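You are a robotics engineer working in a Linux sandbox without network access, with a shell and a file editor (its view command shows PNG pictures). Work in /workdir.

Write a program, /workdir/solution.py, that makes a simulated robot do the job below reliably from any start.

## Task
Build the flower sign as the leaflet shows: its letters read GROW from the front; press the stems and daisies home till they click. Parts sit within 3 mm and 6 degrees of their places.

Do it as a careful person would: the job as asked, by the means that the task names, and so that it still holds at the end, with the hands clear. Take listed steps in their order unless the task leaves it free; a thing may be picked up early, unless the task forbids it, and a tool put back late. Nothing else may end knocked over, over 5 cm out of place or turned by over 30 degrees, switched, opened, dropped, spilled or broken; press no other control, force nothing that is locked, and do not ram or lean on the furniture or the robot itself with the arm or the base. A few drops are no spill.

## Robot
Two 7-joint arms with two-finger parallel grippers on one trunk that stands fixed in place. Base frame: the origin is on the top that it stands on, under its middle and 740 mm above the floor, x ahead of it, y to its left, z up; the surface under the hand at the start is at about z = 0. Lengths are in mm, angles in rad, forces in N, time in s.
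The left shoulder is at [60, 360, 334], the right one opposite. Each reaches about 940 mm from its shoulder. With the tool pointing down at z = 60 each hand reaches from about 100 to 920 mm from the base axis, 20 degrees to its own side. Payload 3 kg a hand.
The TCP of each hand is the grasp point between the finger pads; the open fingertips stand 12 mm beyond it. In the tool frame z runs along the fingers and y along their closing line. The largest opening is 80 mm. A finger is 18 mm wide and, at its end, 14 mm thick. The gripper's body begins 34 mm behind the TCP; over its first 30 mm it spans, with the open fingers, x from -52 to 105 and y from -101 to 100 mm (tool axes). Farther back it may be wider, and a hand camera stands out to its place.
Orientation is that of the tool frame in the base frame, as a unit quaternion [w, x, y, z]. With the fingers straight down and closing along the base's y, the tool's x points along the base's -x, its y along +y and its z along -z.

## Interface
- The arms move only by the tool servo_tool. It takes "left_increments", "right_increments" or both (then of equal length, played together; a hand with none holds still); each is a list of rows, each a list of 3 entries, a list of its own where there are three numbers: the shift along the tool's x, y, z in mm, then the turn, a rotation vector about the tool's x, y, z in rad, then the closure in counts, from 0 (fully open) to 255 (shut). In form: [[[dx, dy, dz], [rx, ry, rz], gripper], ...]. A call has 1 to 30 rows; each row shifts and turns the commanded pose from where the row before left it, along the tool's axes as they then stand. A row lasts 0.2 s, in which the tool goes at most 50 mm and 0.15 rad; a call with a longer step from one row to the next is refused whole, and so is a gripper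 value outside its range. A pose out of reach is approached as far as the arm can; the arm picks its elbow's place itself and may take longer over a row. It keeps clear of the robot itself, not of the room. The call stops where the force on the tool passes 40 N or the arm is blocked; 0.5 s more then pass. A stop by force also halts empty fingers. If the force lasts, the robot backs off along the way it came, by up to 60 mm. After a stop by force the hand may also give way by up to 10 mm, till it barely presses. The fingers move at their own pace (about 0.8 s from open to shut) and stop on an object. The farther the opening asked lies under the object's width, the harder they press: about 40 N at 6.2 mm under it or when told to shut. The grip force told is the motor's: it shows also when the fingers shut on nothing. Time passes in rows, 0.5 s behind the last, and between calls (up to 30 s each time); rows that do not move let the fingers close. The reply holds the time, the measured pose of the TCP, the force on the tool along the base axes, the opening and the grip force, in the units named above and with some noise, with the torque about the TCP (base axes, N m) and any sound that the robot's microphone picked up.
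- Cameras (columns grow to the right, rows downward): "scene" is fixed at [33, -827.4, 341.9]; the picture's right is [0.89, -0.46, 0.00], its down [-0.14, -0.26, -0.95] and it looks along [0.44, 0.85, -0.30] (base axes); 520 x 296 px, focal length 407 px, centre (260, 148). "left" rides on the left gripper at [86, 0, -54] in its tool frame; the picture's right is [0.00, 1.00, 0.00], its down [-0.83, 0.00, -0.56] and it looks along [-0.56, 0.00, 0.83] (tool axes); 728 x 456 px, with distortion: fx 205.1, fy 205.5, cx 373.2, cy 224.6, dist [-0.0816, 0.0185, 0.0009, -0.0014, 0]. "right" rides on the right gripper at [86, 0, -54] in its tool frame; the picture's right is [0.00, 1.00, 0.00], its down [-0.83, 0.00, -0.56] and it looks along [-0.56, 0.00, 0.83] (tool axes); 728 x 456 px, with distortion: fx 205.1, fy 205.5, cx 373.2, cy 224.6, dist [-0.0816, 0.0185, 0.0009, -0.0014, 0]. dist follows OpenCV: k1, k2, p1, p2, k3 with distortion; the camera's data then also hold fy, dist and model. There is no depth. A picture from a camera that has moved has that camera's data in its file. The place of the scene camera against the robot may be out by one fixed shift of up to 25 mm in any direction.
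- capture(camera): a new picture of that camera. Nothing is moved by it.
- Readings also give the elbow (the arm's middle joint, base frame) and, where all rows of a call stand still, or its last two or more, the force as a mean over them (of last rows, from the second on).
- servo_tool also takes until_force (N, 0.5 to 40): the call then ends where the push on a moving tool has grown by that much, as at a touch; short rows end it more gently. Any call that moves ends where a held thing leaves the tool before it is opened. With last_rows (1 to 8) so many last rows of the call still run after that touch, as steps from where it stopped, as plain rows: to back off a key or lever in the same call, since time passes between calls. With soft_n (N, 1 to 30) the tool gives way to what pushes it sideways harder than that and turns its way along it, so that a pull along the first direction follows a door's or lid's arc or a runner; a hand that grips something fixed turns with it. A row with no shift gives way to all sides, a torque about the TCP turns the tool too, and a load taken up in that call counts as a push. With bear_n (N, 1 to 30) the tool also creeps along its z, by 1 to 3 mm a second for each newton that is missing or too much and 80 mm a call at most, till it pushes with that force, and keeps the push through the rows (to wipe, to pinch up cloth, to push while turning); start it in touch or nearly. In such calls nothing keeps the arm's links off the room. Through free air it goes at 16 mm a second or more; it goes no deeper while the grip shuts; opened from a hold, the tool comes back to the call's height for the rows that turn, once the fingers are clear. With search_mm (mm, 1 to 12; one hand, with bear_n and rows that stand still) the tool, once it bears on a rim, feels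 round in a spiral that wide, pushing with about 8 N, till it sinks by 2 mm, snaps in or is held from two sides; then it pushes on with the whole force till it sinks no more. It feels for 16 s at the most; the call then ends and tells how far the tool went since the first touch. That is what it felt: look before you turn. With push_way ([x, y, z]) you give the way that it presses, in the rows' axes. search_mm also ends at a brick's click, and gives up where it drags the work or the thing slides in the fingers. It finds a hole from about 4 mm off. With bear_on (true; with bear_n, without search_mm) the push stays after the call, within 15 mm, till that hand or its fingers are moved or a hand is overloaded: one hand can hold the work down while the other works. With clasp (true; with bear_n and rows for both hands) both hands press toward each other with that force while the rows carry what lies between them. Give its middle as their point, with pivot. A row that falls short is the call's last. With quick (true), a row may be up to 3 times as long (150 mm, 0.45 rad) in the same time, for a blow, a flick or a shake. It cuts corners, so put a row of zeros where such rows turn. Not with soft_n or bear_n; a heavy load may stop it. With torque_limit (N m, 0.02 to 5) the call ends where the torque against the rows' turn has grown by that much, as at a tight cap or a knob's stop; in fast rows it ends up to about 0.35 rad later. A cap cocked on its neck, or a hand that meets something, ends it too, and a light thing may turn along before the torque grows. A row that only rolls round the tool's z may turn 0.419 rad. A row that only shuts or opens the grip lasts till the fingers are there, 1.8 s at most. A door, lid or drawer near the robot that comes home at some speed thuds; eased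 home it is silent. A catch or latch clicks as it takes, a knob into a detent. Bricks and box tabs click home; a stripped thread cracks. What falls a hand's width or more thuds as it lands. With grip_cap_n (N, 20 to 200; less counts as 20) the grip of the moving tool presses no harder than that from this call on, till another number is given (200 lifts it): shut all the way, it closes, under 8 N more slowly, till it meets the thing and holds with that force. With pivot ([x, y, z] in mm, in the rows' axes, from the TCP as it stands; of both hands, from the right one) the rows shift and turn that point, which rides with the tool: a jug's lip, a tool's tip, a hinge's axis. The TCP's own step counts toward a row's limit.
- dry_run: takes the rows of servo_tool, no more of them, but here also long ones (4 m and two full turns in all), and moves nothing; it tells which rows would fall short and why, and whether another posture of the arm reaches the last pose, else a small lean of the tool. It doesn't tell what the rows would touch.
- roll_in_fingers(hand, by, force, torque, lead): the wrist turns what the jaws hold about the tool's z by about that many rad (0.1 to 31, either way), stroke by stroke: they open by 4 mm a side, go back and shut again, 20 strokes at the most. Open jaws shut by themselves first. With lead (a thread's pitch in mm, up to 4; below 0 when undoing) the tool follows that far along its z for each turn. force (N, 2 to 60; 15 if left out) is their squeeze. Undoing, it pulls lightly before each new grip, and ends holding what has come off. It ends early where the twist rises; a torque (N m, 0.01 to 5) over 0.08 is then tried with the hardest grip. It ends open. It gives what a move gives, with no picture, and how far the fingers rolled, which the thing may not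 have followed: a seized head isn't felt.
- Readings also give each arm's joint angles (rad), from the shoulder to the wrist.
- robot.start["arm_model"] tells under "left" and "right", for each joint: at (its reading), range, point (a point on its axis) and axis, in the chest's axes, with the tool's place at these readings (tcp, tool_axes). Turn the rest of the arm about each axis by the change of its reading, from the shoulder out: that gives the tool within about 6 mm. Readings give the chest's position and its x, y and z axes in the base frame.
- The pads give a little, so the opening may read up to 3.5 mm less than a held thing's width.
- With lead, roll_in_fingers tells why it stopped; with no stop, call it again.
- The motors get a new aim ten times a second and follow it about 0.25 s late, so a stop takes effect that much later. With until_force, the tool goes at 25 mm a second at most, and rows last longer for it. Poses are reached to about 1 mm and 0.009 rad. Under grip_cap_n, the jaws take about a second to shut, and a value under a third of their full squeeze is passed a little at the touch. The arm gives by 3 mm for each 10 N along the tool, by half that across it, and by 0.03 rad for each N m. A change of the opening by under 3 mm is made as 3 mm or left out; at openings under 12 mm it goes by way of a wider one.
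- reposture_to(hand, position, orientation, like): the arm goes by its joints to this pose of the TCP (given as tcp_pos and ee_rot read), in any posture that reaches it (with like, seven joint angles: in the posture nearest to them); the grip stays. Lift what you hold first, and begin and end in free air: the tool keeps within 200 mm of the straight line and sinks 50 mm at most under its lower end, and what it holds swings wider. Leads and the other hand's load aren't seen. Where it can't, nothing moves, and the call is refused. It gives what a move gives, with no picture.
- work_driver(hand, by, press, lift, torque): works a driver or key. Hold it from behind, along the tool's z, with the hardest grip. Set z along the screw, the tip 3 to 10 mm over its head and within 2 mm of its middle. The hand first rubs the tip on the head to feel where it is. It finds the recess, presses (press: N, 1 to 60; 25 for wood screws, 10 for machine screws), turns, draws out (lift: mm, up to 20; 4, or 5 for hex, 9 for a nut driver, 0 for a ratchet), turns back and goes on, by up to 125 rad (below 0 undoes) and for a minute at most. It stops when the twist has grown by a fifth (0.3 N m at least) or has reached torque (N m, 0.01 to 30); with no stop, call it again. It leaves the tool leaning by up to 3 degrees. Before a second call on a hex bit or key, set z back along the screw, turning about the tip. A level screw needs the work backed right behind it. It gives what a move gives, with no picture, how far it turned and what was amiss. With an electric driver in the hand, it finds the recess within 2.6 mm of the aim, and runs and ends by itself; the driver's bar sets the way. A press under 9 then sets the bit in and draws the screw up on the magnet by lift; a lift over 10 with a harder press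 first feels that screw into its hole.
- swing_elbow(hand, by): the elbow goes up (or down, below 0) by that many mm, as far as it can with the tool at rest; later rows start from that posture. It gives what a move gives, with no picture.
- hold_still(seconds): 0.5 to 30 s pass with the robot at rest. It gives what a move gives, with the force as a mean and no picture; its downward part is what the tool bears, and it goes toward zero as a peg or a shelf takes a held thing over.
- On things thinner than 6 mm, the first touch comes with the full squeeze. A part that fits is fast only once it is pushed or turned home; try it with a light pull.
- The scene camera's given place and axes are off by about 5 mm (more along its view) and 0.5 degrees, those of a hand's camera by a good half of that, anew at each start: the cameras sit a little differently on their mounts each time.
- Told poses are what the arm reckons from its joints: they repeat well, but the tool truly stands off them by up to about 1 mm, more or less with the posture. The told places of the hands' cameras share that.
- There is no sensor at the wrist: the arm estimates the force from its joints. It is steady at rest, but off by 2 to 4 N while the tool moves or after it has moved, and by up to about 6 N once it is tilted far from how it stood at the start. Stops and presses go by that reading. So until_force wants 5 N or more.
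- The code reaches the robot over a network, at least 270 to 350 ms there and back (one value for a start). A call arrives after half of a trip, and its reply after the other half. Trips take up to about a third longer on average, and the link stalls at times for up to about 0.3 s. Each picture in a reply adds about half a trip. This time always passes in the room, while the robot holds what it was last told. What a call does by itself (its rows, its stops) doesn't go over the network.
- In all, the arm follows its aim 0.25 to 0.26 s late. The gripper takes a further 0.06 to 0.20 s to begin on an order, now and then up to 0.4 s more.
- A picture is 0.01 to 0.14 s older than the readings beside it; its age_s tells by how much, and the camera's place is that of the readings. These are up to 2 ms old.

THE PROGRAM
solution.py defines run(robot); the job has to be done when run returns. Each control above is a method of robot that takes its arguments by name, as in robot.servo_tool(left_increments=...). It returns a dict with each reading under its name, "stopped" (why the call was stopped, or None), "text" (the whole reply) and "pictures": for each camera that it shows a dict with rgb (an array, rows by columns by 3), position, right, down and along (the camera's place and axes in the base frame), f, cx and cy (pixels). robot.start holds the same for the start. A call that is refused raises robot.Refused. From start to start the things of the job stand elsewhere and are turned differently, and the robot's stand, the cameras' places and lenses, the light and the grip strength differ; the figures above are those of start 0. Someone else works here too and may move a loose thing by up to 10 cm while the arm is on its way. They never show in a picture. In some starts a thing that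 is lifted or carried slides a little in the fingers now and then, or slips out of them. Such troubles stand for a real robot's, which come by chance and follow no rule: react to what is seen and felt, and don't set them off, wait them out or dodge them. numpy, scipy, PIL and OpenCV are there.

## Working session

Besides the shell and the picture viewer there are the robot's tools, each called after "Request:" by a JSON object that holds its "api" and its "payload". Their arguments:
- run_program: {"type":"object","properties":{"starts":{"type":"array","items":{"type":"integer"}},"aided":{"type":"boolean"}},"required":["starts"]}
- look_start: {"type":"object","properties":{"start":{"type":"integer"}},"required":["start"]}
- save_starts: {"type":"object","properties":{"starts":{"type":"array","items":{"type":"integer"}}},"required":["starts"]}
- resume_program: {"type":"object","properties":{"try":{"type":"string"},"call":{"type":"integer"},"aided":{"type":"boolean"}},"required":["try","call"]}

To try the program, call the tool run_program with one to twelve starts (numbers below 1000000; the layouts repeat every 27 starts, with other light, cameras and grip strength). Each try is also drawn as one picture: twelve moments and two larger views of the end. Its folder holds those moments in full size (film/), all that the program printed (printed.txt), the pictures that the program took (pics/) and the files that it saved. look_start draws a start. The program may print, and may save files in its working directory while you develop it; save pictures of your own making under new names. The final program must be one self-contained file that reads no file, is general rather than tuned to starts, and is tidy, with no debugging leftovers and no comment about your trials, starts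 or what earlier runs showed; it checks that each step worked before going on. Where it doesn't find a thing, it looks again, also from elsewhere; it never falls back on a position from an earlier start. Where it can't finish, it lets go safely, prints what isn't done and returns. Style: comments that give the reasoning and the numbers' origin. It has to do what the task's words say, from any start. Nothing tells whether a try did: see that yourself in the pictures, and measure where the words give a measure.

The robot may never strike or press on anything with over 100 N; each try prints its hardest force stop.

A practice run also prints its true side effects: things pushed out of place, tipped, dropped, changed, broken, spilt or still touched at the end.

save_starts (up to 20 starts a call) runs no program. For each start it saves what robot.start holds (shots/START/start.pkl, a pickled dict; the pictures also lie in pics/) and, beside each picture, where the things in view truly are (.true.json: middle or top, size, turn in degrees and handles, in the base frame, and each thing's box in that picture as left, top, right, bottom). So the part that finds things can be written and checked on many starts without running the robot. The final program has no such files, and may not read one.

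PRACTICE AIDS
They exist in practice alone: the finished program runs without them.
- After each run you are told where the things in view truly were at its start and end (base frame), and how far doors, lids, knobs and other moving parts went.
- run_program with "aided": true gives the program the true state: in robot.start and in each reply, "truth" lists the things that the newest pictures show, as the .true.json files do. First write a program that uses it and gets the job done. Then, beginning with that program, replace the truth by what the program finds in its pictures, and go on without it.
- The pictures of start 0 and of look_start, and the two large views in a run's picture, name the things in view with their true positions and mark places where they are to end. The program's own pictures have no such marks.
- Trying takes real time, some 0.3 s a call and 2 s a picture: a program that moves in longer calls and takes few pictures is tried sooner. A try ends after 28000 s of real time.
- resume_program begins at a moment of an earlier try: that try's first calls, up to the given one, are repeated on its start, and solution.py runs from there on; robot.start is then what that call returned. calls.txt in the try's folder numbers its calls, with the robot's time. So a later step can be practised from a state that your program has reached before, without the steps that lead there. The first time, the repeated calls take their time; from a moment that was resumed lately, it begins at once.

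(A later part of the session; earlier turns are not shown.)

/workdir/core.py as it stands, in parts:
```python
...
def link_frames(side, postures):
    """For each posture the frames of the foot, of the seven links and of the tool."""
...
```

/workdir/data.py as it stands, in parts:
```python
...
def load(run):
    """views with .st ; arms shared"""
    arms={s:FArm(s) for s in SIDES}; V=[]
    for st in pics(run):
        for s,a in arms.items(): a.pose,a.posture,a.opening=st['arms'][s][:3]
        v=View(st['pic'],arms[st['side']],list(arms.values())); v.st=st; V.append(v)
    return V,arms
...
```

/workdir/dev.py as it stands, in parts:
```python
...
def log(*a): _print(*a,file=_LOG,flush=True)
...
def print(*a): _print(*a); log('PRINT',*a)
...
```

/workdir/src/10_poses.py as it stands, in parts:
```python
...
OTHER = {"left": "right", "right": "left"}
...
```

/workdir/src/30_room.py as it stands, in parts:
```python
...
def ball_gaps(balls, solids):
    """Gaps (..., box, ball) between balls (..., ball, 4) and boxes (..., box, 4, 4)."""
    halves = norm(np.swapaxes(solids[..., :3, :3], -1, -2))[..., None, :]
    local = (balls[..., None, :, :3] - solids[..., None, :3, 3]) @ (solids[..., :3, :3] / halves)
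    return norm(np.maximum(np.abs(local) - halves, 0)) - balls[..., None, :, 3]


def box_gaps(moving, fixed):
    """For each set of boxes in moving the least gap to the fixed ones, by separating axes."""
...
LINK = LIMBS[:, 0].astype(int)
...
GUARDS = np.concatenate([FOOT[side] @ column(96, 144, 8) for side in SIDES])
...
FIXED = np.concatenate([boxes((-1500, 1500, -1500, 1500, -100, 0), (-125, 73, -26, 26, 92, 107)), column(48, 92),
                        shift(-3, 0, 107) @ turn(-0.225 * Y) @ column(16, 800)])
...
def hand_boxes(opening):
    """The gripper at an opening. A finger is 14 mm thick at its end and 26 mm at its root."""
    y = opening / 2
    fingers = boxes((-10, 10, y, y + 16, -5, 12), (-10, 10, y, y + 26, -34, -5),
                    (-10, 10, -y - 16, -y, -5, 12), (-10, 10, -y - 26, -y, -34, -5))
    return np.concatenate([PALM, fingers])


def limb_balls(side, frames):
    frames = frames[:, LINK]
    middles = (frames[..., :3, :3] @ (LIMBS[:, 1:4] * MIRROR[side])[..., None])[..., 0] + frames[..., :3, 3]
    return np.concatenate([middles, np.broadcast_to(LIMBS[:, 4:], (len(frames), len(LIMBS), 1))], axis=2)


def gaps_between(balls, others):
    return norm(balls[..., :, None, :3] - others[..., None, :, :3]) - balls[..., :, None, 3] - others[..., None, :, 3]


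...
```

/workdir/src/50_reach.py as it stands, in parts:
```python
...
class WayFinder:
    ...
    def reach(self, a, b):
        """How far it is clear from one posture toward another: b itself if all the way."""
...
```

```bash
cd /workdir; cat > lq.sh <<'E'
#!/bin/bash
# usage: lq.sh run from to : log between call numbers, with joints
a=$(grep -n "^  #$2 " /workdir/runs/$1/log.txt | head -1 | cut -d: -f1); b=$(grep -n "^  #$3 " /workdir/runs/$1/log.txt | head -1 | cut -d: -f1)
sed -n "$a,${b:-\$}p" /workdir/runs/$1/log.txt | sed "s/reposture_to {'hand': '\(.\)[a-z]*'} REFUSED.*/REF \1/; s/{'hand': '\(.\)[a-z]*'}/\1/; s/_increments//; s/until_force/uf/; s/{.every row is in reach.: ..}/ok/" | cut -c1-${4:-230}
E
chmod +x lq.sh; ./lq.sh 024_start69 296 316; echo; ./lq.sh 024_start55 535 545 330; echo;  ./lq.sh 024_start69 58 72; grep -c REFUSED runs/024*/log.txt
```

```text
  #296 537.0 repos r [334.7 260.2 294. ] F [-0.1 -1.1  2.7] w 17.3 0.0 q [ 1.07  0.43  0.1   1.57 -0.05  1.15 -1.96] dq 0.05 
  #297 538.4 repos r [334.4 260.8 223.8] F [-0.6  0.   2.2] w 17.3 0.1 q [ 1.06  0.5   0.11  1.65 -0.06  1.   -1.95] dq 0.06 
  #299 view049 right
   refit plinth m 0.54 n 140 moved [ 2.1 -0.3 -0. ] err [ 0.3 -0.6  0. ] tilt 0.0/0 dyaw 0.1
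   seat G m 0.59 n 158 [-0.6  0.3  0.3 -0.2 -1.3 -0. ] True
   seat R m 0.65 n 130 [-0.2 -0.3  0.7 -0.5  0.2 -0.7] True
   seat O m 0.46 n 162 [0.7 0.3 0.5 0.2 0.8 0.3] True
   seat W m 0.34 n 159 [-0.  -0.3  0.6 -0.2 -0.4  0.1] True
   seat long stem m 0.69 n 130 [-0.4  0.1 -0.2  0.1 -0.2  5. ] True
   seat short stem m 0.68 n 85 [ 0.2  0.  -0.1 -0.   0.1 -2.3] True
ORDER ['pot for the long stem', 'pot for the short stem'] 19s
=== TAKE pot for the long stem r-30 cost 5.4 RELAY real 835
  #300 564.0 repos l [ 284.   133.4 1024.5] F [0.8 0.4 1.1] w 27.7 0.1 q [ 0.7  -0.26  0.04  0.71  0.06  1.59 -0.01] dq 0.09 
  #301 566.7 repos r [155.3 263.4 180. ] F [-0.2 -1.7  1.9] w 17.3 0.0 q [ 1.8   0.37 -0.32  2.15  1.05  0.21 -1.14] dq 0.07 
  #302 REF r
  #303 REF r
  #304 568.8 repos r [155.5 264.8 163.7] F [-2.1 -1.6  3.4] w 17.3 0.0 q [ 1.76  0.41 -0.27  2.13  1.11  0.19 -1.2 ] dq 0.03 
  #305 REF r
  #306 570.4 repos r [155.5 264.7 163.4] F [-2.2 -1.9  3.6] w 17.3 0.0 q [ 1.76  0.41 -0.27  2.13  1.11  0.19 -1.2 ] dq 0.06 {'stopped': 'stopped (left hand): the arm was blocked (arm near the other arm); the commanded pose is now
PRINT Setback: the right arm was stopped on its way: stopped (left hand): the arm was blocked (arm near the other arm); the commanded pose is now the measured one
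ORDER ['pot for the long stem', 'pot for the short stem'] 16s
=== TAKE pot for the long stem l52 cost 6.6 RELAY real 878
  #307 591.6 repos r [477.  102.  383.8] F [-0.3 -3.1  2. ] w 17.3 0.0 q [ 0.92  0.06 -0.18  1.97  0.56  0.9  -0.6 ] dq 0.04 
  #308 595.0 repos r [ 519.8 -359.4  566.2] F [0.1 0.8 4. ] w 17.3 0.0 q [ 0.01 -0.3  -0.    1.8  -0.    1.6   0.  ] dq 0.01 
  #309 597.2 repos r [401.8 -66.  817.2] F [-1.1  0.1  2.6] w 17.3 0.0 q [ 0.68 -0.27  0.02  1.25  0.01  1.6  -0.01] dq 0.03 
  #310 599.6 repos r [ 108.4  -44.6 1024.9] F [-2.  -1.   2.1] w 17.3 0.1 q [ 1.46 -0.25 -0.02  0.7  -0.02  1.6   0.  ] dq 0.04 
  #311 602.9 repos l [387.9 -66.4 365.4] F [ 0.8 -1.7  0.4] w 27.7 0.1 q [-0.09  0.23  1.06  1.78 -0.09  1.51  0.21] dq 0.04 
  #312 605.9 repos l [ 75.8 162.  210.7] F [-0.5 -1.4  0.7] w 27.7 0.1 q [-0.91  0.77  2.14  2.85 -0.29  1.44  0.48] dq 0.02 
  #313 607.8 repos l [163.1 255.9 156.5] F [-1.4  0.1  1. ] w 27.7 0.0 q [-0.83  0.64  1.83  2.89 -0.69  1.65  0.36] dq 0.01 
  #314 609.0 repos l [155.5 259.4 132.8] F [-0.9  0.8  1.2] w 27.7 0.0 q [-0.81  0.57  1.82  2.95 -0.73  1.51  0.26] dq 0.02 
  #315 610.5 servo {'left': 1} [155.4 259.4 132.7] F [-1.   1.1  1.4] w 43.9 0.0 q [-0.81  0.57  1.82  2.95 -0.73  1.51  0.26]  
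  #317 view050 left
   refit pot for the long stem m 0.68 n 146 moved [ 0.6 -0.3  0. ] err [ 0.6 -1.2  0.1] tilt 0.4/0
  #318 dry l ok
  #319 617.7 servo {'left': 5, 'uf': 12} [155.4 258.9  53. ] F [-0.2  0.3  1.7] w 43.9 0.0 q [-0.03  0.39  1.    2.9  -0.77  1.13  0.28]  
  #321 view051 left
   refit pot for the long stem m 0.73 n 222 moved [-0.1  0.3  0.1] err [ 0.5 -1.   0.2] tilt 0.4/0
  #322 621.8 servo {'left': 2, 'uf': 12} [155.5 259.4  27.6] F [-0.9  0.4  1.6] w 43.9 0.1 q [ 0.07  0.52  0.84  2.85 -0.9   1.13  0.37]  
  #324 view052 left
   refit pot for the long stem m 0.72 n 222 moved [ 0.1 -0.4  0.2] err [ 0.6 -1.4  0.4] tilt 0.4/0
  #325 625.7 servo {'left': 1} [155.5 259.4  27.7] F [-0.9  0.2  1.8] w 33.1 21.8 q [ 0.07  0.52  0.84  2.85 -0.9   1.13  0.37]  
  #326 628.2 servo {'left': 7} [155.8 258.9 132.6] F [-0.9  0.8 -0.9] w 33.1 22.0 q [ 0.21 -0.42  1.16  3.    0.07  1.2  -0.46]  
=== PUT pot for the long stem ('spot', None, array([400., 680.,   0.]))
  #327 629.9 repos l [156.5 258.8 202.2] F [0.  0.5 0.3] w 33.1 22.2 q [ 0.43 -0.71  0.93  2.98  0.11  1.49 -0.63] dq 0.01 
  #328 632.6 repos l [464.5 386.4 359.7] F [-1.5  0.4  0.3] w 33.1 21.9 q [-0.16 -0.4   0.52  2.59 -1.06  1.31 -0.52] dq 0.01 
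  #329 635.5 repos l [478.  834.7 504.5] F [-1.2  0.4  0.3] w 33.1 22.1 q [-0.69 -0.06  0.03  2.2  -2.22  1.13 -0.39] dq 0.08 
  #330 637.5 repos l [398.3 675.8 111.7] F [-0.2  1.2  0.8] w 33.1 22.1 q [-0.74  0.17  0.08  2.6  -2.23  0.65 -0.38] dq 0.03 
  #332 view053 left
   hold pot for the long stem True m [0.69 0.69] foot moved [0.1 0.  0. ] pitch -0.0 err [0.6 0.1 0.1] tilt 0.2/0
  #333 dry l ok
  #334 644.0 servo {'left': 5, 'uf': 12} [398.9 675.7  36.9] F [-0.9  0.3  1.3] w 33.1 22.3 q [-0.72  0.41  0.08  2.52 -2.32  0.78 -0.23]  
  #336 view054 left
   hold pot for the long stem True m [0.68 0.66] foot moved [ 0.2 -0.  -0.3] pitch -0.0 err [ 0.8 -0.1  1.1] tilt 0.3/1
  #337 648.0 servo {'left': 4, 'uf': 7} [398.6 675.9  27.6] F [-1.5  0.6  1.6] w 33.1 21.6 q [-0.71  0.44  0.08  2.51 -2.34  0.8  -0.21]  {'stopped': "stopped in row 4 (left hand): the force on the tool changed by as much as was a
  #338 649.5 servo {'left': 1} [398.6 675.8  27.6] F [-1.4  0.3  0.9] w 42.8 0.0 q [-0.72  0.44  0.08  2.51 -2.34  0.78 -0.21]  
  #339 651.6 servo {'left': 6} [397.7 675.3 111.4] F [-1.5  1.   0.6] w 42.8 0.1 q [-0.71  0.17  0.05  2.6  -2.22  0.64 -0.39]  
=== DONE
=== TAKE pot for the long stem l45 cost 1.7  real 993
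  #340 654.0 repos l [476.2 859.  482.5] F [-1.1  0.7 -1.1] w 42.8 0.0 q [-0.68 -0.01 -0.02  2.16 -2.23  1.08 -0.4 ] dq 0.15 
  #341 656.0 repos l [398.5 674.8  72.5] F [-1.2  0.5  0.9] w 42.8 0.0 q [-0.79  0.29  0.09  2.53 -2.23  0.56 -0.39] dq 0.04 
  #342 657.2 servo {'left': 1} [399.1 675.8  73.3] F [-1.3  0.1  0.2] w 42.8 0.0 q [-0.79  0.29  0.09  2.52 -2.23  0.56 -0.4 ]  
  #344 view055 left
   refit pot for the long stem m 0.72 n 204 moved [-0.6 -0.1  0.1] err [ 0.4 -0.1  0.1] tilt 0.1/0
  #345 dry l ok
  #346 661.5 servo {'left': 2, 'uf': 12} [398.5 676.2  53.5] F [-1.5  0.1  2.7] w 42.8 0.1 q [-0.79  0.35  0.09  2.51 -2.3   0.58 -0.34]  
  #348 view056 left
   refit pot for the long stem m 0.71 n 223 moved [ 0.1 -0.   0.1] err [ 0.5 -0.2  0.2] tilt 0.2/0
  #349 665.4 servo {'left': 2, 'uf': 12} [398.4 675.3  28.1] F [-1.1  1.3  1.5] w 42.8 0.0 q [-0.79  0.43  0.1   2.48 -2.36  0.61 -0.28]  
  #351 view057 left
   refit pot for the long stem m 0.69 n 223 moved [ 0.1 -0.2  0.2] err [ 0.6 -0.4  0.4] tilt 0.4/0
  #352 669.1 servo {'left': 1} [398.4 675.3  28.1] F [-0.9  1.3  1.7] w 32.8 21.7 q [-0.79  0.43  0.1   2.48 -2.36  0.61 -0.28]  
  #353 670.8 servo {'left': 4} [398.2 675.4  74.3] F [-0.2  2.3 -1.2] w 32.8 22.3 q [-0.79  0.28  0.07  2.53 -2.28  0.53 -0.38]  
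=== PUT pot for the long stem seat
  #354 675.4 repos l [286.  435.1 270.8] F [-1.7  0.1 -1.3] w 32.8 21.4 q [-1.13 -0.45  0.68  2.6   0.28  1.71 -0.09] dq 0.01 
  #355 676.8 repos l [286.6 435.6 200.6] F [-0.6 -2.3  0.2] w 32.8 21.7 q [-1.15 -0.27  0.73  2.68  0.26  1.47 -0.02] dq 0.01 
  #357 view058 left
   hold pot for the long stem True m [0.66 0.65] foot moved [-0.6 -0.   0.1] pitch -0.2 err [ 0.9  0.9 -0.6] tilt 0.2/0
   refit plinth m 0.63 n 119 moved [-0.1  0.2  0. ] err [ 0.3 -0.4  0. ] tilt 0.0/0 dyaw 0.3
   here plinth [ 0.12  0.    0.23  0.   -0.01  0.  ]
  #358 dry l ok
  #359 681.0 servo {'left': 2, 'uf': 12} [284.4 434.8 184.9] F [-0.8 -3.1  0.9] w 32.8 21.9 q [-1.15 -0.23  0.74  2.69  0.25  1.42 -0.01]  
  #361 view059 left
   hold pot for the long stem True m [0.65 0.65] foot moved [-0.3 -0.   0.1] pitch -0.2 err [ 1.   0.3 -0.4] tilt 0.4/0
   refit plinth m 0.62 n 118 moved [-0.1  0.3  0. ] err [ 0.1 -0.1  0. ] tilt 0.0/0 dyaw 0.3
   here plinth [ 0.21 -0.    0.32  0.   -0.01  0.  ]
  #362 684.2 servo {'left': 1, 'uf': 12} [285.7 434.7 178.3] F [-1.4 -3.1  0.2] w 32.8 21.8 q [-1.16 -0.19  0.74  2.69  0.24  1.4   0.01]  
  #363 691.2 servo {'left': 30, 'uf': 13} [285.4 436.2  62.4] F [-0.4 -2.4  0.9] w 32.8 21.9 q [-1.13  0.28  0.65  2.69 -0.04  1.01  0.23]  
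  #364 692.6 servo {'left': 2, 'uf': 13} [285.5 436.5  56.2] F [-1.4 -2.3  6. ] w 32.8 22.5 q [-1.12  0.31  0.63  2.68 -0.06  1.    0.24]  
LEFT pot for the long stem -0.5 of 118.0 
  #365 694.3 servo {'left': 1} [285.7 436.6  56.1] F [ 0.  -2.3  1. ] w 42.8 0.0 q [-1.12  0.31  0.63  2.68 -0.06  1.    0.24]  
  #366 696.9 servo {'left': 8} [285.1 436.1 199.3] F [-0.2 -2.2 -1.5] w 42.8 0.1 q [-1.13 -0.26  0.7   2.68  0.25  1.47 -0.02]  
  #368 view060 left
REVIEW ['pot for the long stem']
   seat pot for the long stem m 0.58 n 110 [-0.5  0.3  0.1 -0.1 -0.3 -0.9] True
=== DONE
=== TAKE pot for the short stem r45 cost 2.0  real 1078
  #369 704.0 repos l [519.1 360.2 567.2] F [-0.2 -0.9 -0.1] w 42.8 0.0 q [-0.01 -0.3   0.01  1.8   0.    1.6  -0.  ] dq 0.01 
  #370 706.5 repos l [371.8  35.  816.4] F [ 0.8 -0.6  1.4] w 42.8 0.1 q [ 0.8  -0.28  0.    1.25  0.    1.6  -0.  ] dq 0.00 
  #371 709.0 repos l [  46.6   41.7 1025. ] F [ 0.8 -1.   0.2] w 42.8 0.1 q [ 1.6  -0.23  0.01  0.67  0.    1.62  0.  ] dq 0.03 
  #372 711.7 repos r [ 278.4 -127.7 1027.5] F [-2.5  1.1  3.6] w 17.3 0.0 q [ 0.61 -0.25  0.24  0.71 -0.24  1.59  0.05] dq 0.04 
  #373 714.9 repos r [229.  190.8 668.8] F [-2.3 -0.4  1.6] w 17.3 0.1 q [ 0.77 -0.15  0.36  1.54  0.39  1.28  0.56] dq 0.00 
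  #374 717.4 repos r [ 50.8 151.  273.1] F [ 0.6 -4.4  1.2] w 17.3 0.1 q [ 0.88 -0.06  0.51  2.37  1.04  0.96  1.07] dq 0.01 
  #375 719.2 repos r [ 51.6 151.1 112.9] F [ 1.3 -4.9 -0.2] w 17.3 0.1 q [0.9  0.36 0.53 2.36 1.16 0.65 0.75] dq 0.04 
  #376 720.7 servo {'right': 1} [ 51.3 151.5 113.2] F [ 0.  -5.3  0.1] w 44.3 0.0 q [0.91 0.36 0.53 2.36 1.15 0.65 0.76]  
  #378 view061 right
   refit pot for the short stem m 0.79 n 157 moved [1.7 0.1 0. ] err [ 0.9 -1.1  0. ] tilt 0.5/0
  #379 dry r ok
  #380 726.8 servo {'right': 4, 'uf': 12} [ 52.9 151.3  53.7] F [ 1.3 -5.3  2.3] w 44.3 0.1 q [0.92 0.54 0.52 2.3  1.16 0.56 0.65]  
  #382 view062 right
   refit pot for the short stem m 0.80 n 221 moved [-0.   0.4  0.1] err [ 0.9 -0.7  0.1] tilt 0.6/0
  #383 730.8 servo {'right': 2, 'uf': 12} [ 52.3 152.4  28.2] F [ 0.7 -4.5  0.2] w 44.3 0.0 q [0.95 0.61 0.49 2.26 1.19 0.54 0.59]  
  #385 view063 right
   refit pot for the short stem m 0.78 n 223 moved [-0.1  0.1  0.1] err [ 0.8 -0.7  0.2] tilt 0.7/0
  #386 734.2 servo {'right': 1} [ 52.3 152.3  28.2] F [ 0.8 -4.6  0.1] w 33.1 21.9 q [0.95 0.61 0.49 2.26 1.19 0.54 0.59]  
  #387 736.4 servo {'right': 6} [ 52.3 151.7 113.4] F [-0.4 -3.7 -0.4] w 33.1 22.0 q [0.92 0.36 0.51 2.35 1.13 0.66 0.76]  
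=== PUT pot for the short stem seat
  #388 738.9 repos r [222.7 243.8 505.9] F [-0.9 -3.7 -1.1] w 33.1 21.7 q [ 0.79 -0.12  0.32  2.17  1.98  1.01  0.71] dq 0.10 
  #389 741.0 repos r [271.1  78.7 160.6] F [-2.1 -1.9  3.6] w 33.1 21.8 q [0.76 0.08 0.36 2.53 1.98 0.4  0.69] dq 0.13 
  #391 view064 right
   hold pot for the short stem True m [0.73 0.72] foot moved [-0.3  0.   0.1] pitch -0.1 err [-0.1 -1.3  0.7] tilt 0.1/1
   refit plinth m 0.69 n 125 moved [-0.8 -0.   0. ] err [-0.6 -0.1  0. ] tilt 0.0/0 dyaw 0.2
   here plinth [ 0.01 -0.02  0.01 -0.    0.01  0.  ]
  #392 dry r ok
  #393 745.1 servo {'right': 2, 'uf': 12} [270.4  79.7 148.9] F [-2.7 -1.1  1.6] w 33.1 22.1 q [0.76 0.12 0.35 2.52 2.04 0.4  0.63]  
  #395 view065 right
   hold pot for the short stem True m [0.72 0.72] foot moved [-0.2  0.  -0. ] pitch -0.2 err [ 0.1 -0.8 -0.3] tilt 0.4/1
   refit plinth m 0.69 n 124 moved [ 0.4 -0.2 -0. ] err [-0.3 -0.3  0. ] tilt 0.0/0 dyaw 0.2
   here plinth [ 0.05  0.01 -0.01 -0.   -0.    0.  ]
  #396 748.4 servo {'right': 1, 'uf': 12} [270.   78.4 143.2] F [-2.5 -1.9  2.5] w 33.1 22.1 q [0.75 0.13 0.35 2.52 2.06 0.41 0.6 ]  
  #397 754.0 servo {'right': 23, 'uf': 13} [271.2  78.7  56.3] F [-1.5 -0.9  5.2] w 33.1 22.4 q [0.78 0.4  0.28 2.42 2.27 0.47 0.26]  
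LEFT pot for the short stem 0.0 of 83.0 
  #398 755.4 servo {'right': 1} [271.4  78.   55.1] F [-1.2 -1.5  1.4] w 43.2 0.1 q [0.78 0.4  0.28 2.42 2.27 0.47 0.27]  
  #399 757.7 servo {'right': 7} [271.5  77.5 160.2] F [-2.7 -3.1  1. ] w 43.2 0.0 q [0.74 0.08 0.38 2.53 1.97 0.4  0.7 ]  
  #401 view066 right
REVIEW ['pot for the short stem']
   seat pot for the short stem m 0.62 n 142 [-0.   0.4 -0.3 -0.2  0.   0.1] True
=== DONE
REVIEW 8
  #402 761.5 repos r [271.6  77.2 229.2] F [-1.3 -1.2  1.2] w 43.2 0.1 q [ 0.74 -0.13  0.39  2.59  1.7   0.42  1.06] dq 0.01 
  #403 766.7 repos r [335.5 260.  217.6] F [-0.7 -1.4  1.8] w 43.2 0.1 q [ 1.05  0.51  0.12  1.65 -0.07  0.98 -1.95] dq 0.06 
  #405 view067 right
   refit plinth m 0.53 n 124 moved [ 0.8  0.3 -0. ] err [ 0.6 -0.1  0. ] tilt 0.0/0 dyaw 0.2
   seat G m 0.59 n 159 [-0.5  0.1  0.3 -0.3 -0.9  0.3] True
   seat R m 0.63 n 127 [ 0.1 -0.3  0.2  0.1  0.  -0.5] True
   seat O m 0.47 n 165 [0.7 0.3 0.3 0.4 1.  0. ] True
   seat W m 0.36 n 158 [-0.1 -0.3  0.4 -0.2 -0.1 -0. ] True
   seat long stem m 0.70 n 115 [-0.3  0.2 -0.3  0.2 -0.1  3.8] True
   seat short stem m 0.67 n 66 [ 0.1 -0.2  0.   0.1  0.3 -2.4] True
   seat pot for the long stem m 0.55 n 95 [-0.3  0.5  0.3  0.9 -1.4  0.6] True
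   seat pot for the short stem m 0.58 n 83 [-0.1  0.5 -0.1  0.9  1.1  1. ] True
INSPECT white daisy
  #406 771.6 repos r [429.9 -42.7 336.6] F [ 0.8 -1.6  1.1] w 43.2 0.2 q [ 0.7  -0.12 -0.01  2.18  0.06  1.19 -3.02] dq 0.03 
  #407 773.4 repos r [ 363.6 -102.6  131.8] F [ 1.3 -1.8  3. ] w 43.2 0.0 q [ 0.68  0.06  0.01  2.56  0.06  0.78 -3.02] dq 0.01 
  #409 view068 right
   find white daisy m 0.47 n 113 0.9s [ 299. -134.    7.] err [-8.3 -4.3 -5.2] tilt 48.3/56
  #410 780.3 repos r [477.8 -68.  302.2] F [1.3 0.2 4.1] w 43.2 0.0 q [-0.69  0.16  1.59  2.21 -0.98  1.32 -3.28] dq 0.02 
  #411 782.2 repos r [286.4 -70.5 202.1] F [ 1.5 -0.8  1.8] w 43.2 0.0 q [-0.92  0.69  1.9   2.62 -0.88  1.22 -3.33] dq 0.06 
  #412 783.9 repos r [286.8 -70.2 132.7] F [-0.3 -1.5  2.7] w 43.2 0.1 q [-0.7   0.58  1.6   2.64 -0.97  1.02 -3.28] dq 0.01 
  #414 view069 right
   find white daisy m 0.45 n 187 0.9s [ 307. -129.   13.] err [-0.7 -0.   0.7] tilt 52.7/56
   inspected white daisy [0.53 0.54 0.55 0.09 0.1  0.12 0.11 0.1  0.1  0.11 0.11 0.11] err [-0.7 -0.   0.7] tilt 52.7/56
ORDER ['white daisy', 'purple daisy'] 1s
=== TAKE white daisy l-45 cost 3.5  real 1200
  #415 790.2 repos r [287.3 -70.3 202.2] F [-0.2 -1.4  2. ] w 43.2 0.0 q [-0.93  0.66  1.91  2.62 -0.86  1.2  -3.35] dq 0.03 
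  #416 793.6 repos r [524.6  25.5 437.7] F [-0.7 -1.   2.4] w 43.2 0.1 q [-0.08  0.19  0.93  1.66 -0.41  1.4  -1.69] dq 0.03 
  #417 797.0 repos r [ 296.7 -146.1 1024.9] F [-3.8  1.3  2.4] w 43.2 0.1 q [ 0.69 -0.25  0.02  0.7   0.02  1.6  -0.01] dq 0.04 
  #418 799.4 repos l [ 206.  -292.3  607.3] F [ 0.9 -0.3  0.9] w 42.8 0.1 q [ 1.38  0.11 -0.01  1.4  -0.09  1.15 -0.34] dq 0.03 
  #419 801.8 repos l [ 302.8 -140.3   91. ] F [-0.1 -1.7  0.8] w 42.8 0.0 q [ 1.08  0.45  0.05  2.13 -0.2   0.67 -0.66] dq 0.02 
  #420 803.1 servo {'left': 1} [ 302.8 -140.7   91.1] F [ 0.  -1.8  1.1] w 54.7 0.1 q [ 1.08  0.45  0.05  2.12 -0.2   0.68 -0.66]  
  #422 view070 left
   refit white daisy m 0.40 n 95 moved [ 0.5 -0.3 -0.1] err [-0.1 -0.3  0.7] tilt 53.1/56
  #423 dry l ok
  #424 808.2 servo {'left': 4, 'uf': 12} [ 302.8 -141.1   51.4] F [ 0.7 -1.   2.1] w 54.7 0.0 q [ 1.09  0.54  0.04  2.1  -0.22  0.61 -0.63]  
  #426 view071 left
   refit white daisy m 0.40 n 81 moved [ 0.2 -0.5 -0. ] err [ 0.  -0.8  0.6] tilt 53.2/56
  #427 812.2 servo {'left': 2, 'uf': 12} [ 303.2 -141.7   26.1] F [ 1.  -1.3  2. ] w 54.7 0.0 q [ 1.09  0.6   0.04  2.08 -0.23  0.57 -0.62]  
  #429 view072 left
   refit white daisy m 0.27 n 76 moved [-1.  -0.1  0. ] err [-0.9 -0.9  0.7] tilt 53.2/56
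  #430 816.4 servo {'left': 1} [ 303.2 -141.6   25.8] F [ 1.1 -1.3  2.1] w 43.9 22.3 q [ 1.09  0.6   0.04  2.08 -0.23  0.57 -0.62]  
  #431 818.3 servo {'left': 5} [ 302.6 -141.6   91.3] F [ 0.3 -1.  -0.9] w 43.9 22.2 q [ 1.07  0.45  0.07  2.11 -0.21  0.69 -0.64]  
=== PUT white daisy seat
  #432 820.9 repos l [288.7 -39.7 571.9] F [ 0.4 -1.   1.4] w 43.9 21.9 q [ 0.99 -0.3   0.13  1.8  -0.19  1.6  -0.66] dq 0.07 
  #433 823.6 repos l [435.  268.5 406.3] F [-1.1 -2.6  0.7] w 43.9 21.8 q [ 1.   -0.46 -0.58  2.23 -0.33  1.59 -1.71] dq 0.04 
  #434 826.2 repos l [284.4 433.5 200.2] F [ 0.2 -1.6 -1. ] w 43.9 21.9 q [ 1.01 -0.64 -1.29  2.65 -0.48  1.61 -2.75] dq 0.00 
  #436 view073 left
   hold white daisy False m [0.18 0.15 0.17 0.18 0.22 0.17] foot moved [0. 0. 0.] pitch 0.0 err [-0.3  0.1  1.3] tilt 0.1/3
   refit plinth m 0.30 n 32 moved [ 0.5  0.5 -0. ] err [1.1 0.4 0. ] tilt 0.0/0 dyaw 0.2
   here plinth [-0.03  0.02 -0.06 -0.   -0.    0.01]
  #437 dry l ok
  #438 831.6 servo {'left': 3, 'uf': 12} [285.7 433.6 172.9] F [ 0.  -1.9  0.8] w 43.9 22.2 q [ 1.09 -0.59 -1.4   2.66 -0.5   1.52 -2.77]  
  #440 view074 left
   hold white daisy True m [0.17 0.15 0.15 0.19 0.21 0.19] foot moved [ 1.1  0.8 -2.2] pitch -9.6 err [3.9 0.3 1.7] tilt 9.6/3
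   refit plinth m 0.56 n 62 moved [ 0.5 -0.  -0. ] err [1.5 0.4 0. ] tilt 0.0/0 dyaw 0.3
   here plinth [-0.    0.03 -0.04 -0.01  0.    0.  ]
  #441 835.7 servo {'left': 2, 'uf': 12} [280.8 433.1 166.4] F [ 0.  -1.1  0.6] w 43.9 22.1 q [ 0.91 -0.67 -1.26  2.77 -0.61  1.42 -2.69]  
  #442 837.5 servo {'left': 4, 'uf': 13} [279.9 433.3 158. ] F [-0.3 -3.8 -3.7] w 43.9 22.1 q [ 0.92 -0.66 -1.28  2.78 -0.62  1.38 -2.69]  {'stopped': "stopped in row 4 (left hand): the force on the tool changed by as much as was 
LEFT white daisy 3.6 of 8.0 
  #443 840.3 servo {'left': 9, 'uf': 22} [282.  433.8 152.9] F [-0.3 -3.6 19. ] w 44.3 21.6 q [ 0.95 -0.64 -1.31  2.77 -0.62  1.36 -2.69]  {'heard': 'snap'}
PRESS 22 snap
  #444 842.4 servo {'left': 1} [282.1 433.5 153.2] F [-0.2 -1.  -0.6] w 54.0 0.0 q [ 0.94 -0.64 -1.31  2.78 -0.62  1.36 -2.69]  
  #445 844.1 servo {'left': 4} [279.8 433.9 194.2] F [ 0.3 -2.1 -0.4] w 54.0 0.1 q [ 0.83 -0.73 -1.15  2.76 -0.58  1.51 -2.68]  
  #447 view075 left
REVIEW ['white daisy']
   seat white daisy m 0.35 n 97 [-0.1 -0.4 -0.5  1.6  0.9  6.4] True
=== DONE
=== TAKE purple daisy r0 cost 0.6  real 1291
  #448 849.3 repos l [517.8 377.5 643.6] F [0.4 0.5 0.2] w 54.0 0.0 q [ 0.76 -0.47 -0.55  1.72 -0.26  1.55 -1.36] dq 0.04 
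  #449 852.2 repos l [ 290.7  140.3 1024.4] F [1.4 0.6 2.2] w 54.0 0.0 q [ 0.77 -0.26 -0.    0.71 -0.01  1.59  0.  ] dq 0.01 
  #450 854.7 repos r [517.1  21.4 678.9] F [-1.8  0.4  1.5] w 43.2 0.1 q [ 0.63 -0.09  0.05  1.47  0.02  1.23  0.1 ] dq 0.05 
  #451 857.0 repos r [471.9 -32.2 239.4] F [-0.2 -0.5  2. ] w 43.2 0.0 q [ 0.59  0.06  0.08  2.25 -0.    0.84  0.23] dq 0.09 
  #452 858.5 repos r [472.  -32.  150.1] F [ 0.3 -0.6  2. ] w 43.2 0.0 q [0.66 0.23 0.01 2.3  0.   0.62 0.23] dq 0.02 
  #453 859.9 repos r [472.6 -32.   80.1] F [-1.9 -1.3  0.5] w 43.2 0.0 q [ 0.65  0.39  0.02  2.29 -0.01  0.47  0.24] dq 0.02 
  #454 861.2 servo {'right': 1} [472.5 -32.   80.1] F [-1.9 -1.3  0.6] w 55.1 0.1 q [ 0.65  0.39  0.02  2.29 -0.01  0.47  0.24]  
  #456 view076 right
   refit purple daisy m 0.53 n 101 moved [-0.1 -0.3 -0. ] err [ 0.  -0.5  0.2] tilt 0.7/0
  #457 dry r ok
  #458 866.5 servo {'right': 4, 'uf': 12} [472.2 -32.7  39.5] F [-0.3 -0.7  2.3] w 55.1 0.0 q [ 0.66  0.49  0.01  2.27 -0.02  0.39  0.25]  
  #460 view077 right
   refit purple daisy m 0.53 n 91 moved [-0.2  0.3  0.1] err [-0.2 -0.2  0.2] tilt 0.5/0
  #461 870.6 servo {'right': 2, 'uf': 12} [471.9 -32.6  15.1] F [ 0.5 -2.2  4.1] w 55.1 0.1 q [ 0.65  0.56  0.02  2.25 -0.02  0.34  0.23]  
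  #463 view078 right
   refit purple daisy m 0.47 n 83 moved [-0. -0. -0.] err [-0.2 -0.3  0.2] tilt 0.3/0
  #464 874.5 servo {'right': 1} [471.9 -32.6  15.2] F [ 0.6 -2.2  4.1] w 45.0 21.9 q [ 0.65  0.56  0.02  2.25 -0.02  0.34  0.23]  
  #465 876.5 servo {'right': 5} [471.4 -32.2  80.2] F [-0.7 -1.   0.5] w 45.0 22.3 q [ 0.64  0.39  0.03  2.29 -0.02  0.47  0.23]  
=== PUT purple daisy seat
  #466 878.0 repos r [471.9 -32.8 150.6] F [-0.1 -1.5  1.5] w 45.0 22.2 q [ 0.63  0.23  0.04  2.3  -0.01  0.63  0.23] dq 0.01 
  #467 879.6 repos r [271.8  82.8 232.8] F [-1.8 -1.3  3.1] w 45.0 21.7 q [ 0.83 -0.03  0.29  2.38  0.01  0.79  0.05] dq 0.01 
  #468 881.0 repos r [272.5  83.6 163. ] F [-0.9 -2.   3.2] w 45.0 22.3 q [ 0.83  0.12  0.29  2.42 -0.07  0.61  0.1 ] dq 0.03 
  #470 view079 right
   hold purple daisy True m [0.57 0.57 0.57 0.57 0.56 0.56] foot moved [ 0.  -0.   0.1] pitch 0.2 err [-0.4 -1.3  1. ] tilt 0.3/1
   refit plinth m 0.48 n 114 moved [-2. -1.  0.] err [ 0.5 -0.6  0. ] tilt 0.0/0 dyaw 0.3
   here plinth [ 0.02 -0.08  0.05  0.   -0.    0.01]
  #471 dry r ok
  #472 886.0 servo {'right': 3, 'uf': 12} [270.   82.7 136.6] F [ 0.3 -1.3  1.2] w 45.0 21.9 q [ 0.83  0.18  0.29  2.43 -0.09  0.55  0.11]  
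  #474 view080 right
   hold purple daisy True m [0.55 0.56 0.58 0.54 0.55 0.57] foot moved [ 0.1  0.  -0. ] pitch -0.1 err [ 0.1 -1.4  0.6] tilt 0.3/0
   refit plinth m 0.46 n 106 moved [-0.7  0.1  0. ] err [-0.1 -0.5  0. ] tilt 0.0/0 dyaw 0.4
   here plinth [-0.01 -0.02  0.04  0.   -0.    0.  ]
  #475 889.2 servo {'right': 1, 'uf': 12} [270.2  81.6 130. ] F [-0.2  0.   1.1] w 45.0 22.2 q [ 0.83  0.19  0.28  2.44 -0.11  0.52  0.11]  
  #476 890.9 servo {'right': 4, 'uf': 13} [270.   83.2 119.1] F [-0.3 -3.   5.8] w 45.0 22.1 q [ 0.83  0.22  0.28  2.43 -0.12  0.5   0.13]  {'heard': 'snap'}
LEFT purple daisy 0.7 of 8.0 snap
  #477 892.7 servo {'right': 1} [270.3  83.4 118.9] F [ 0.4 -1.5  1.1] w 55.1 0.0 q [ 0.83  0.23  0.28  2.43 -0.12  0.5   0.13]  
  #478 894.4 servo {'right': 4} [269.9  83.1 161. ] F [ 0.1 -1.   2.5] w 55.1 0.2 q [ 0.81  0.12  0.31  2.43 -0.06  0.6   0.08]  
  #480 view081 right
REVIEW ['purple daisy']
   seat purple daisy m 0.59 n 97 [0.4 0.1 0.3 0.1 0.4 9.7] True
=== DONE
REVIEW 10
  #481 900.5 repos r [335.5 258.8 302.9] F [-0.7 -1.7  2.7] w 55.1 0.1 q [ 1.05  0.42  0.12  1.56 -0.06  1.16 -1.96] dq 0.06 
  #482 901.8 repos r [334.8 259.3 232.2] F [-3.1 -1.1  2.7] w 55.1 0.0 q [ 1.04  0.49  0.13  1.65 -0.07  1.01 -1.95] dq 0.07 
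  #484 view082 right
   refit plinth m 0.53 n 125 moved [ 0.8  0.3 -0. ] err [ 0.7 -0.2  0. ] tilt 0.0/0 dyaw 0.4
   seat G m 0.58 n 158 [-0.5  0.4  0.3 -0.1 -1.   0.5] True
   seat R m 0.62 n 127 [-0.3 -0.4  0.1 -0.1  0.1 -0.4] True
   seat O m 0.47 n 162 [ 0.9 -0.1  0.3  0.1  0.6  0.5] True
   seat W m 0.32 n 164 [-0.  -0.4  0.3 -0.  -0.3  0.2] True
   seat long stem m 0.66 n 54 [-0.4  0.2  0.   0.3 -0.1  1.9] True
   seat short stem m 0.22 n 19 [ 0.1  0.   0.   0.   0.  -0.6] True
   seat pot for the long stem m 0.57 n 90 [-0.4  0.5  0.4  1.1 -1.3 -0. ] True
   seat pot for the short stem m 0.57 n 79 [ 0.1  0.5 -0.   0.7  0.9  0.3] True
   seat white daisy m 0.51 n 104 [ 0.2  0.4 -0.8  0.5  0.6  6.3] True
   seat purple daisy m 0.52 n 96 [ 0.2 -0.1  0.1  0.4  0.1 11. ] True
  #485 909.7 repos r [214.6 259.7 232.2] F [ 0.9 -1.1  2.6] w 55.1 0.1 q [ 1.48  0.38 -0.17  1.83  0.07  0.94  1.28] dq 0.01 
  #487 view083 right
   refit plinth m 0.58 n 124 moved [-0.5 -0.9 -0. ] err [ 0.2 -1.1  0. ] tilt 0.0/0 dyaw 0.5
   seat short stem m 0.19 n 18 [ 0.2 -0.2 -0.   0.2  0.2  0.1] True
  #488 918.5 repos r [366.2 330.9 333.6] F [-0.3 -2.   2.4] w 55.1 0.2 q [ 1.05  0.93  0.19  0.63 -0.04  1.67 -2.71] dq 0.07 
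  #489 919.9 repos r [344.7 329.4 211.4] F [ 2.7 -2.6  2.1] w 55.1 0.0 q [ 1.08  1.1   0.19  0.62 -0.07  1.67 -2.73] dq 0.11 
  #491 view084 right
   refit plinth m 0.51 n 139 moved [-0.5  1.  -0. ] err [-0.2 -0.1  0. ] tilt 0.0/0 dyaw 0.3
   seat short stem m 0.13 n 10 [ 0.   0.  -0.  -0.1  0.   0. ] True
  #492 928.2 repos r [258.5 258.8 242.2] F [-0.6 -2.7  2.5] w 55.1 0.1 q [1.1  0.45 0.12 1.68 0.21 1.12 1.1 ] dq 0.02 
  #494 view085 right
   refit plinth m 0.31 n 165 moved [ 1.8 -1.9  0. ] err [ 1.6 -2.   0. ] tilt 0.0/0 dyaw -0.3
   seat short stem m 0.13 n 12 [ 0.  -0.   0.  -0.1 -0.  -0.1] True
   seat short stem m 0.68 n 63 [-0.2  0.  -0.  -0.  -0.3 -0.5] True
   find short stem m 0.27 n 137 1.9s [271. 388.   8.] err [  0.6 305.2  -5. ] tilt 0.7/0
DOUBTED ['short stem']
  #495 934.6 repos l [ 379.3  360.3 1024.8] F [ 2.  -0.9  2.4] w 54.0 0.1 q [ 0.02 -0.24 -0.01  0.68 -0.01  1.61  0.01] dq 0.02 
  #496 937.5 repos r [570.1  18.1 686.8] F [-1.3 -0.8  3. ] w 55.1 0.1 q [ 0.67  0.1  -0.07  1.18  0.12  1.37  0.54] dq 0.13 
  #497 940.4 repos r [ 379.8 -359.4 1024.2] F [-2.8  2.2  3.6] w 55.1 0.1 q [ 0.02 -0.24 -0.01  0.69 -0.01  1.61  0.  ] dq 0.02 
PRINT The sign is built.
PRINT Felt to go home, but not seen there: short stem
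END real 1408 cpu 117 clock 940 calls 497 pics 86

  #535 927.2 repos l [ 129.  -287.   648.8] F [-0.7 -1.   0.5] w 42.9 0.2 q [ 1.68  0.13 -0.33  1.25  0.33  1.33 -0.95] dq 0.07 
  #536 929.7 repos l [ 161.3 -261.9  222.2] F [-0.9 -2.2 -0.2] w 42.9 0.1 q [ 1.98  0.45 -0.69  1.86  0.65  1.01 -1.88] dq 0.09 
  #537 REF l
  #538 931.3 repos l [ 159.7 -264.9  177.9] F [ 0.3 -1.6 -0.4] w 42.9 0.0 q [ 2.    0.56 -0.72  1.86  0.77  0.98 -1.96] dq 0.04 
  #539 REF l
  #540 REF l
  #541 REF l
  #542 dry l ok
  #543 934.2 servo {'left': 1} [ 160.  -264.7  177.9] F [-1.  -1.4 -0.1] w 42.9 0.0 q [ 1.93  0.53 -0.63  1.87  0.7   0.95 -1.93]  {'stopped': 'stopped in row 1 (left hand): the arm was blocked (arm near the other arm); the commanded pose is now the measured one'}
PRINT Setback: the left arm was stopped on its way: stopped in row 1 (left hand): the arm was blocked (arm near the other arm); the commanded pose is now the measured one
ORDER ['purple daisy', 'white daisy'] 8s
=== TAKE purple daisy l-15 cost 6.4  real 1332
  #544 REF l
  #545 947.7 repos l [ 181.6 -253.1   94.7] F [-2.1 -0.4  0.1] w 42.9 0.1 q [ 1.54  0.56 -0.19  1.95  0.42  0.62 -1.38] dq 0.05 

  #58 138.8 repos l [459.1 450.4 359.8] F [1.  2.9 0.9] w 17.6 21.8 q [ 0.95 -1.13 -0.98  2.54  2.23 -0.47 -0.44] dq 0.01 
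  #59 REF l
  #60 141.0 repos l [380.3 376.2 235. ] F [0.7 2.1 0. ] w 17.6 21.9 q [ 1.01 -0.88 -1.09  2.7   2.47 -0.48 -0.48] dq 0.01 
  #61 REF l
  #62 142.7 repos l [324.2 355.6 188.1] F [1.4 0.5 0.7] w 17.6 21.8 q [ 1.06 -0.78 -1.14  2.79  2.52 -0.5  -0.43] dq 0.07 
  #63 REF l
  #64 REF l
  #65 dry l ok
  #66 145.7 servo {'left': 2} [292.9 350.  170.9] F [2. 0. 1.] w 17.6 22.1 q [ 1.03 -0.65 -1.19  2.81  2.73 -0.48 -0.64]  
  #67 REF l
  #68 dry l {'left hand would fall short': "row 1, 2, 3 (row 1: the arm would meet the robot's body; short by 12.0 mm and 0.035 rad; another posture of the arm reaches the last pose)"}
PRINT Setback: the left arm's move was refused: it found no way there; nothing moved
=== PUT G seat
  #69 REF l
  #70 153.2 repos l [323.5 411.6 215.9] F [0.  0.  2.1] w 17.6 22.2 q [-0.1  -0.36  0.24  2.78  2.7  -0.48 -0.76] dq 0.04 
  #71 156.9 repos l [288.2 352.1 136.4] F [-0.2  1.4  0.1] w 17.6 22.0 q [-1.3  -0.07  1.7   2.75  2.73 -0.47 -0.96] dq 0.01 
  #72 158.6 repos l [278.6 365.1 138.9] F [-0.3 -1.5 -0.3] w 17.6 21.6 q [-1.69  0.34  1.9   2.81  2.48 -0.55 -0.79] dq 0.11 
runs/024_start27/log.txt:9
runs/024_start55/log.txt:100
runs/024_start57/log.txt:1
runs/024_start58/log.txt:6
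runs/024_start60/log.txt:6
runs/024_start61/log.txt:8
runs/024_start69/log.txt:19
runs/024_start71/log.txt:5
runs/024_start72/log.txt:2
runs/024_start74/log.txt:13
runs/024_start77/log.txt:1
runs/024_start78/log.txt:9
```

```bash
cd /workdir; cat > t40.py <<'E'
from t37 import *
import collections
R=[e for e in pickle.load(open('guard.pkl','rb')) if e['why']=='other']
def filled(side,q,fill):
    B=limb_balls(side,link_frames(side,q))[0]; out=[(B,LINK)]
    if fill:
        for l in range(1,8):
            b=B[LINK==l]; 
            for i,j in itertools.combinations(range(len(b)),2):
                for f in (.25,.5,.75): out.append(((b[i]*f+b[j]*(1-f))[None],[l]))
    return np.concatenate([o[0] for o in out]),np.concatenate([o[1] for o in out])
for fill in (0,1):
    S=collections.defaultdict(list)
    for e in R:
        s=e['side']; fr=link_frames(s,e['q']); H=fr[0,8]@hand_boxes(e['op'])
        B,L=filled(s,e['q'],fill); O,LO=filled(OTHER[s],e['oq'],fill); O,LO=O[LO>0],LO[LO>0]
        g=ball_gaps(O,H); i,j=np.unravel_index(g.argmin(),g.shape); c=[(g.min(),f'h{i}-L{LO[j]}',O[j])]
        g=gaps_between(B[L>=5],O); i,j=np.unravel_index(g.argmin(),g.shape); c.append((g.min(),f'L{L[L>=5][i]}-L{LO[j]}',O[j]))
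        c.append((box_gaps(H[None],GUARDS)[0],'guard',None)); c.append((ball_gaps(B[L>=4],FIXED[1:]).min()+15,'mast',None))
        g,k,_=min(c,key=lambda x:x[0]); S[k].append(g)
    print('fill',fill)
    for k in sorted(S): print('  ',k,len(S[k]),np.percentile(S[k],[0,10,25,50,75,90,100]).round())
E
OMP_NUM_THREADS=1 python3 t40.py
```

```text
fill 0
   L5-L1 5 [-4. -4. -4. -2.  4.  6.  7.]
   L5-L2 16 [-37. -26.  -6.  -0.   6.  11.  17.]
   L6-L1 10 [-2.  5.  7.  7. 11. 13. 15.]
   L6-L2 18 [ 1.  7.  9. 17. 20. 22. 23.]
   L7-L1 1 [15. 15. 15. 15. 15. 15. 15.]
   L7-L2 2 [ 4.  5.  6.  8. 10. 11. 12.]
   guard 15 [-4. -1.  1.  5.  9. 10. 11.]
   h0-L1 1 [-1. -1. -1. -1. -1. -1. -1.]
   h1-L1 43 [-8. -2.  2.  6. 10. 14. 18.]
   h1-L2 22 [-7. -5. -4. -1.  4.  6. 14.]
   h2-L1 2 [19. 19. 20. 20. 21. 21. 22.]
   h3-L1 16 [-7.  2.  3.  5. 10. 12. 13.]
   h3-L2 8 [-7. -4. -2.  0.  5.  5.  5.]
   mast 5 [-33. -24. -11.  -5.   3.  12.  17.]
fill 1
   L5-L1 5 [-7. -7. -6. -2.  4.  6.  7.]
   L5-L2 14 [-37. -30.  -5.   0.   4.  10.  17.]
   L6-L1 10 [-3.  5.  6.  7. 10. 13. 15.]
   L6-L2 18 [ 1.  7.  9. 17. 19. 20. 20.]
   L7-L2 2 [ 1.  2.  3.  6.  9. 11. 12.]
   guard 15 [-4. -1.  1.  5.  9. 10. 11.]
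   h0-L1 1 [2. 2. 2. 2. 2. 2. 2.]
   h1-L1 47 [-14.  -6.  -4.   4.   7.  13.  18.]
   h1-L2 21 [-7. -6. -5. -3.  2.  6. 13.]
   h2-L1 2 [17. 17. 17. 17. 17. 17. 17.]
   h3-L1 16 [-7. -3. -0.  1.  4.  7.  9.]
   h3-L2 8 [-7. -4. -3. -0.  4.  5.  5.]
   mast 5 [-37. -27. -13.  -6.  -3.   9.  17.]
```

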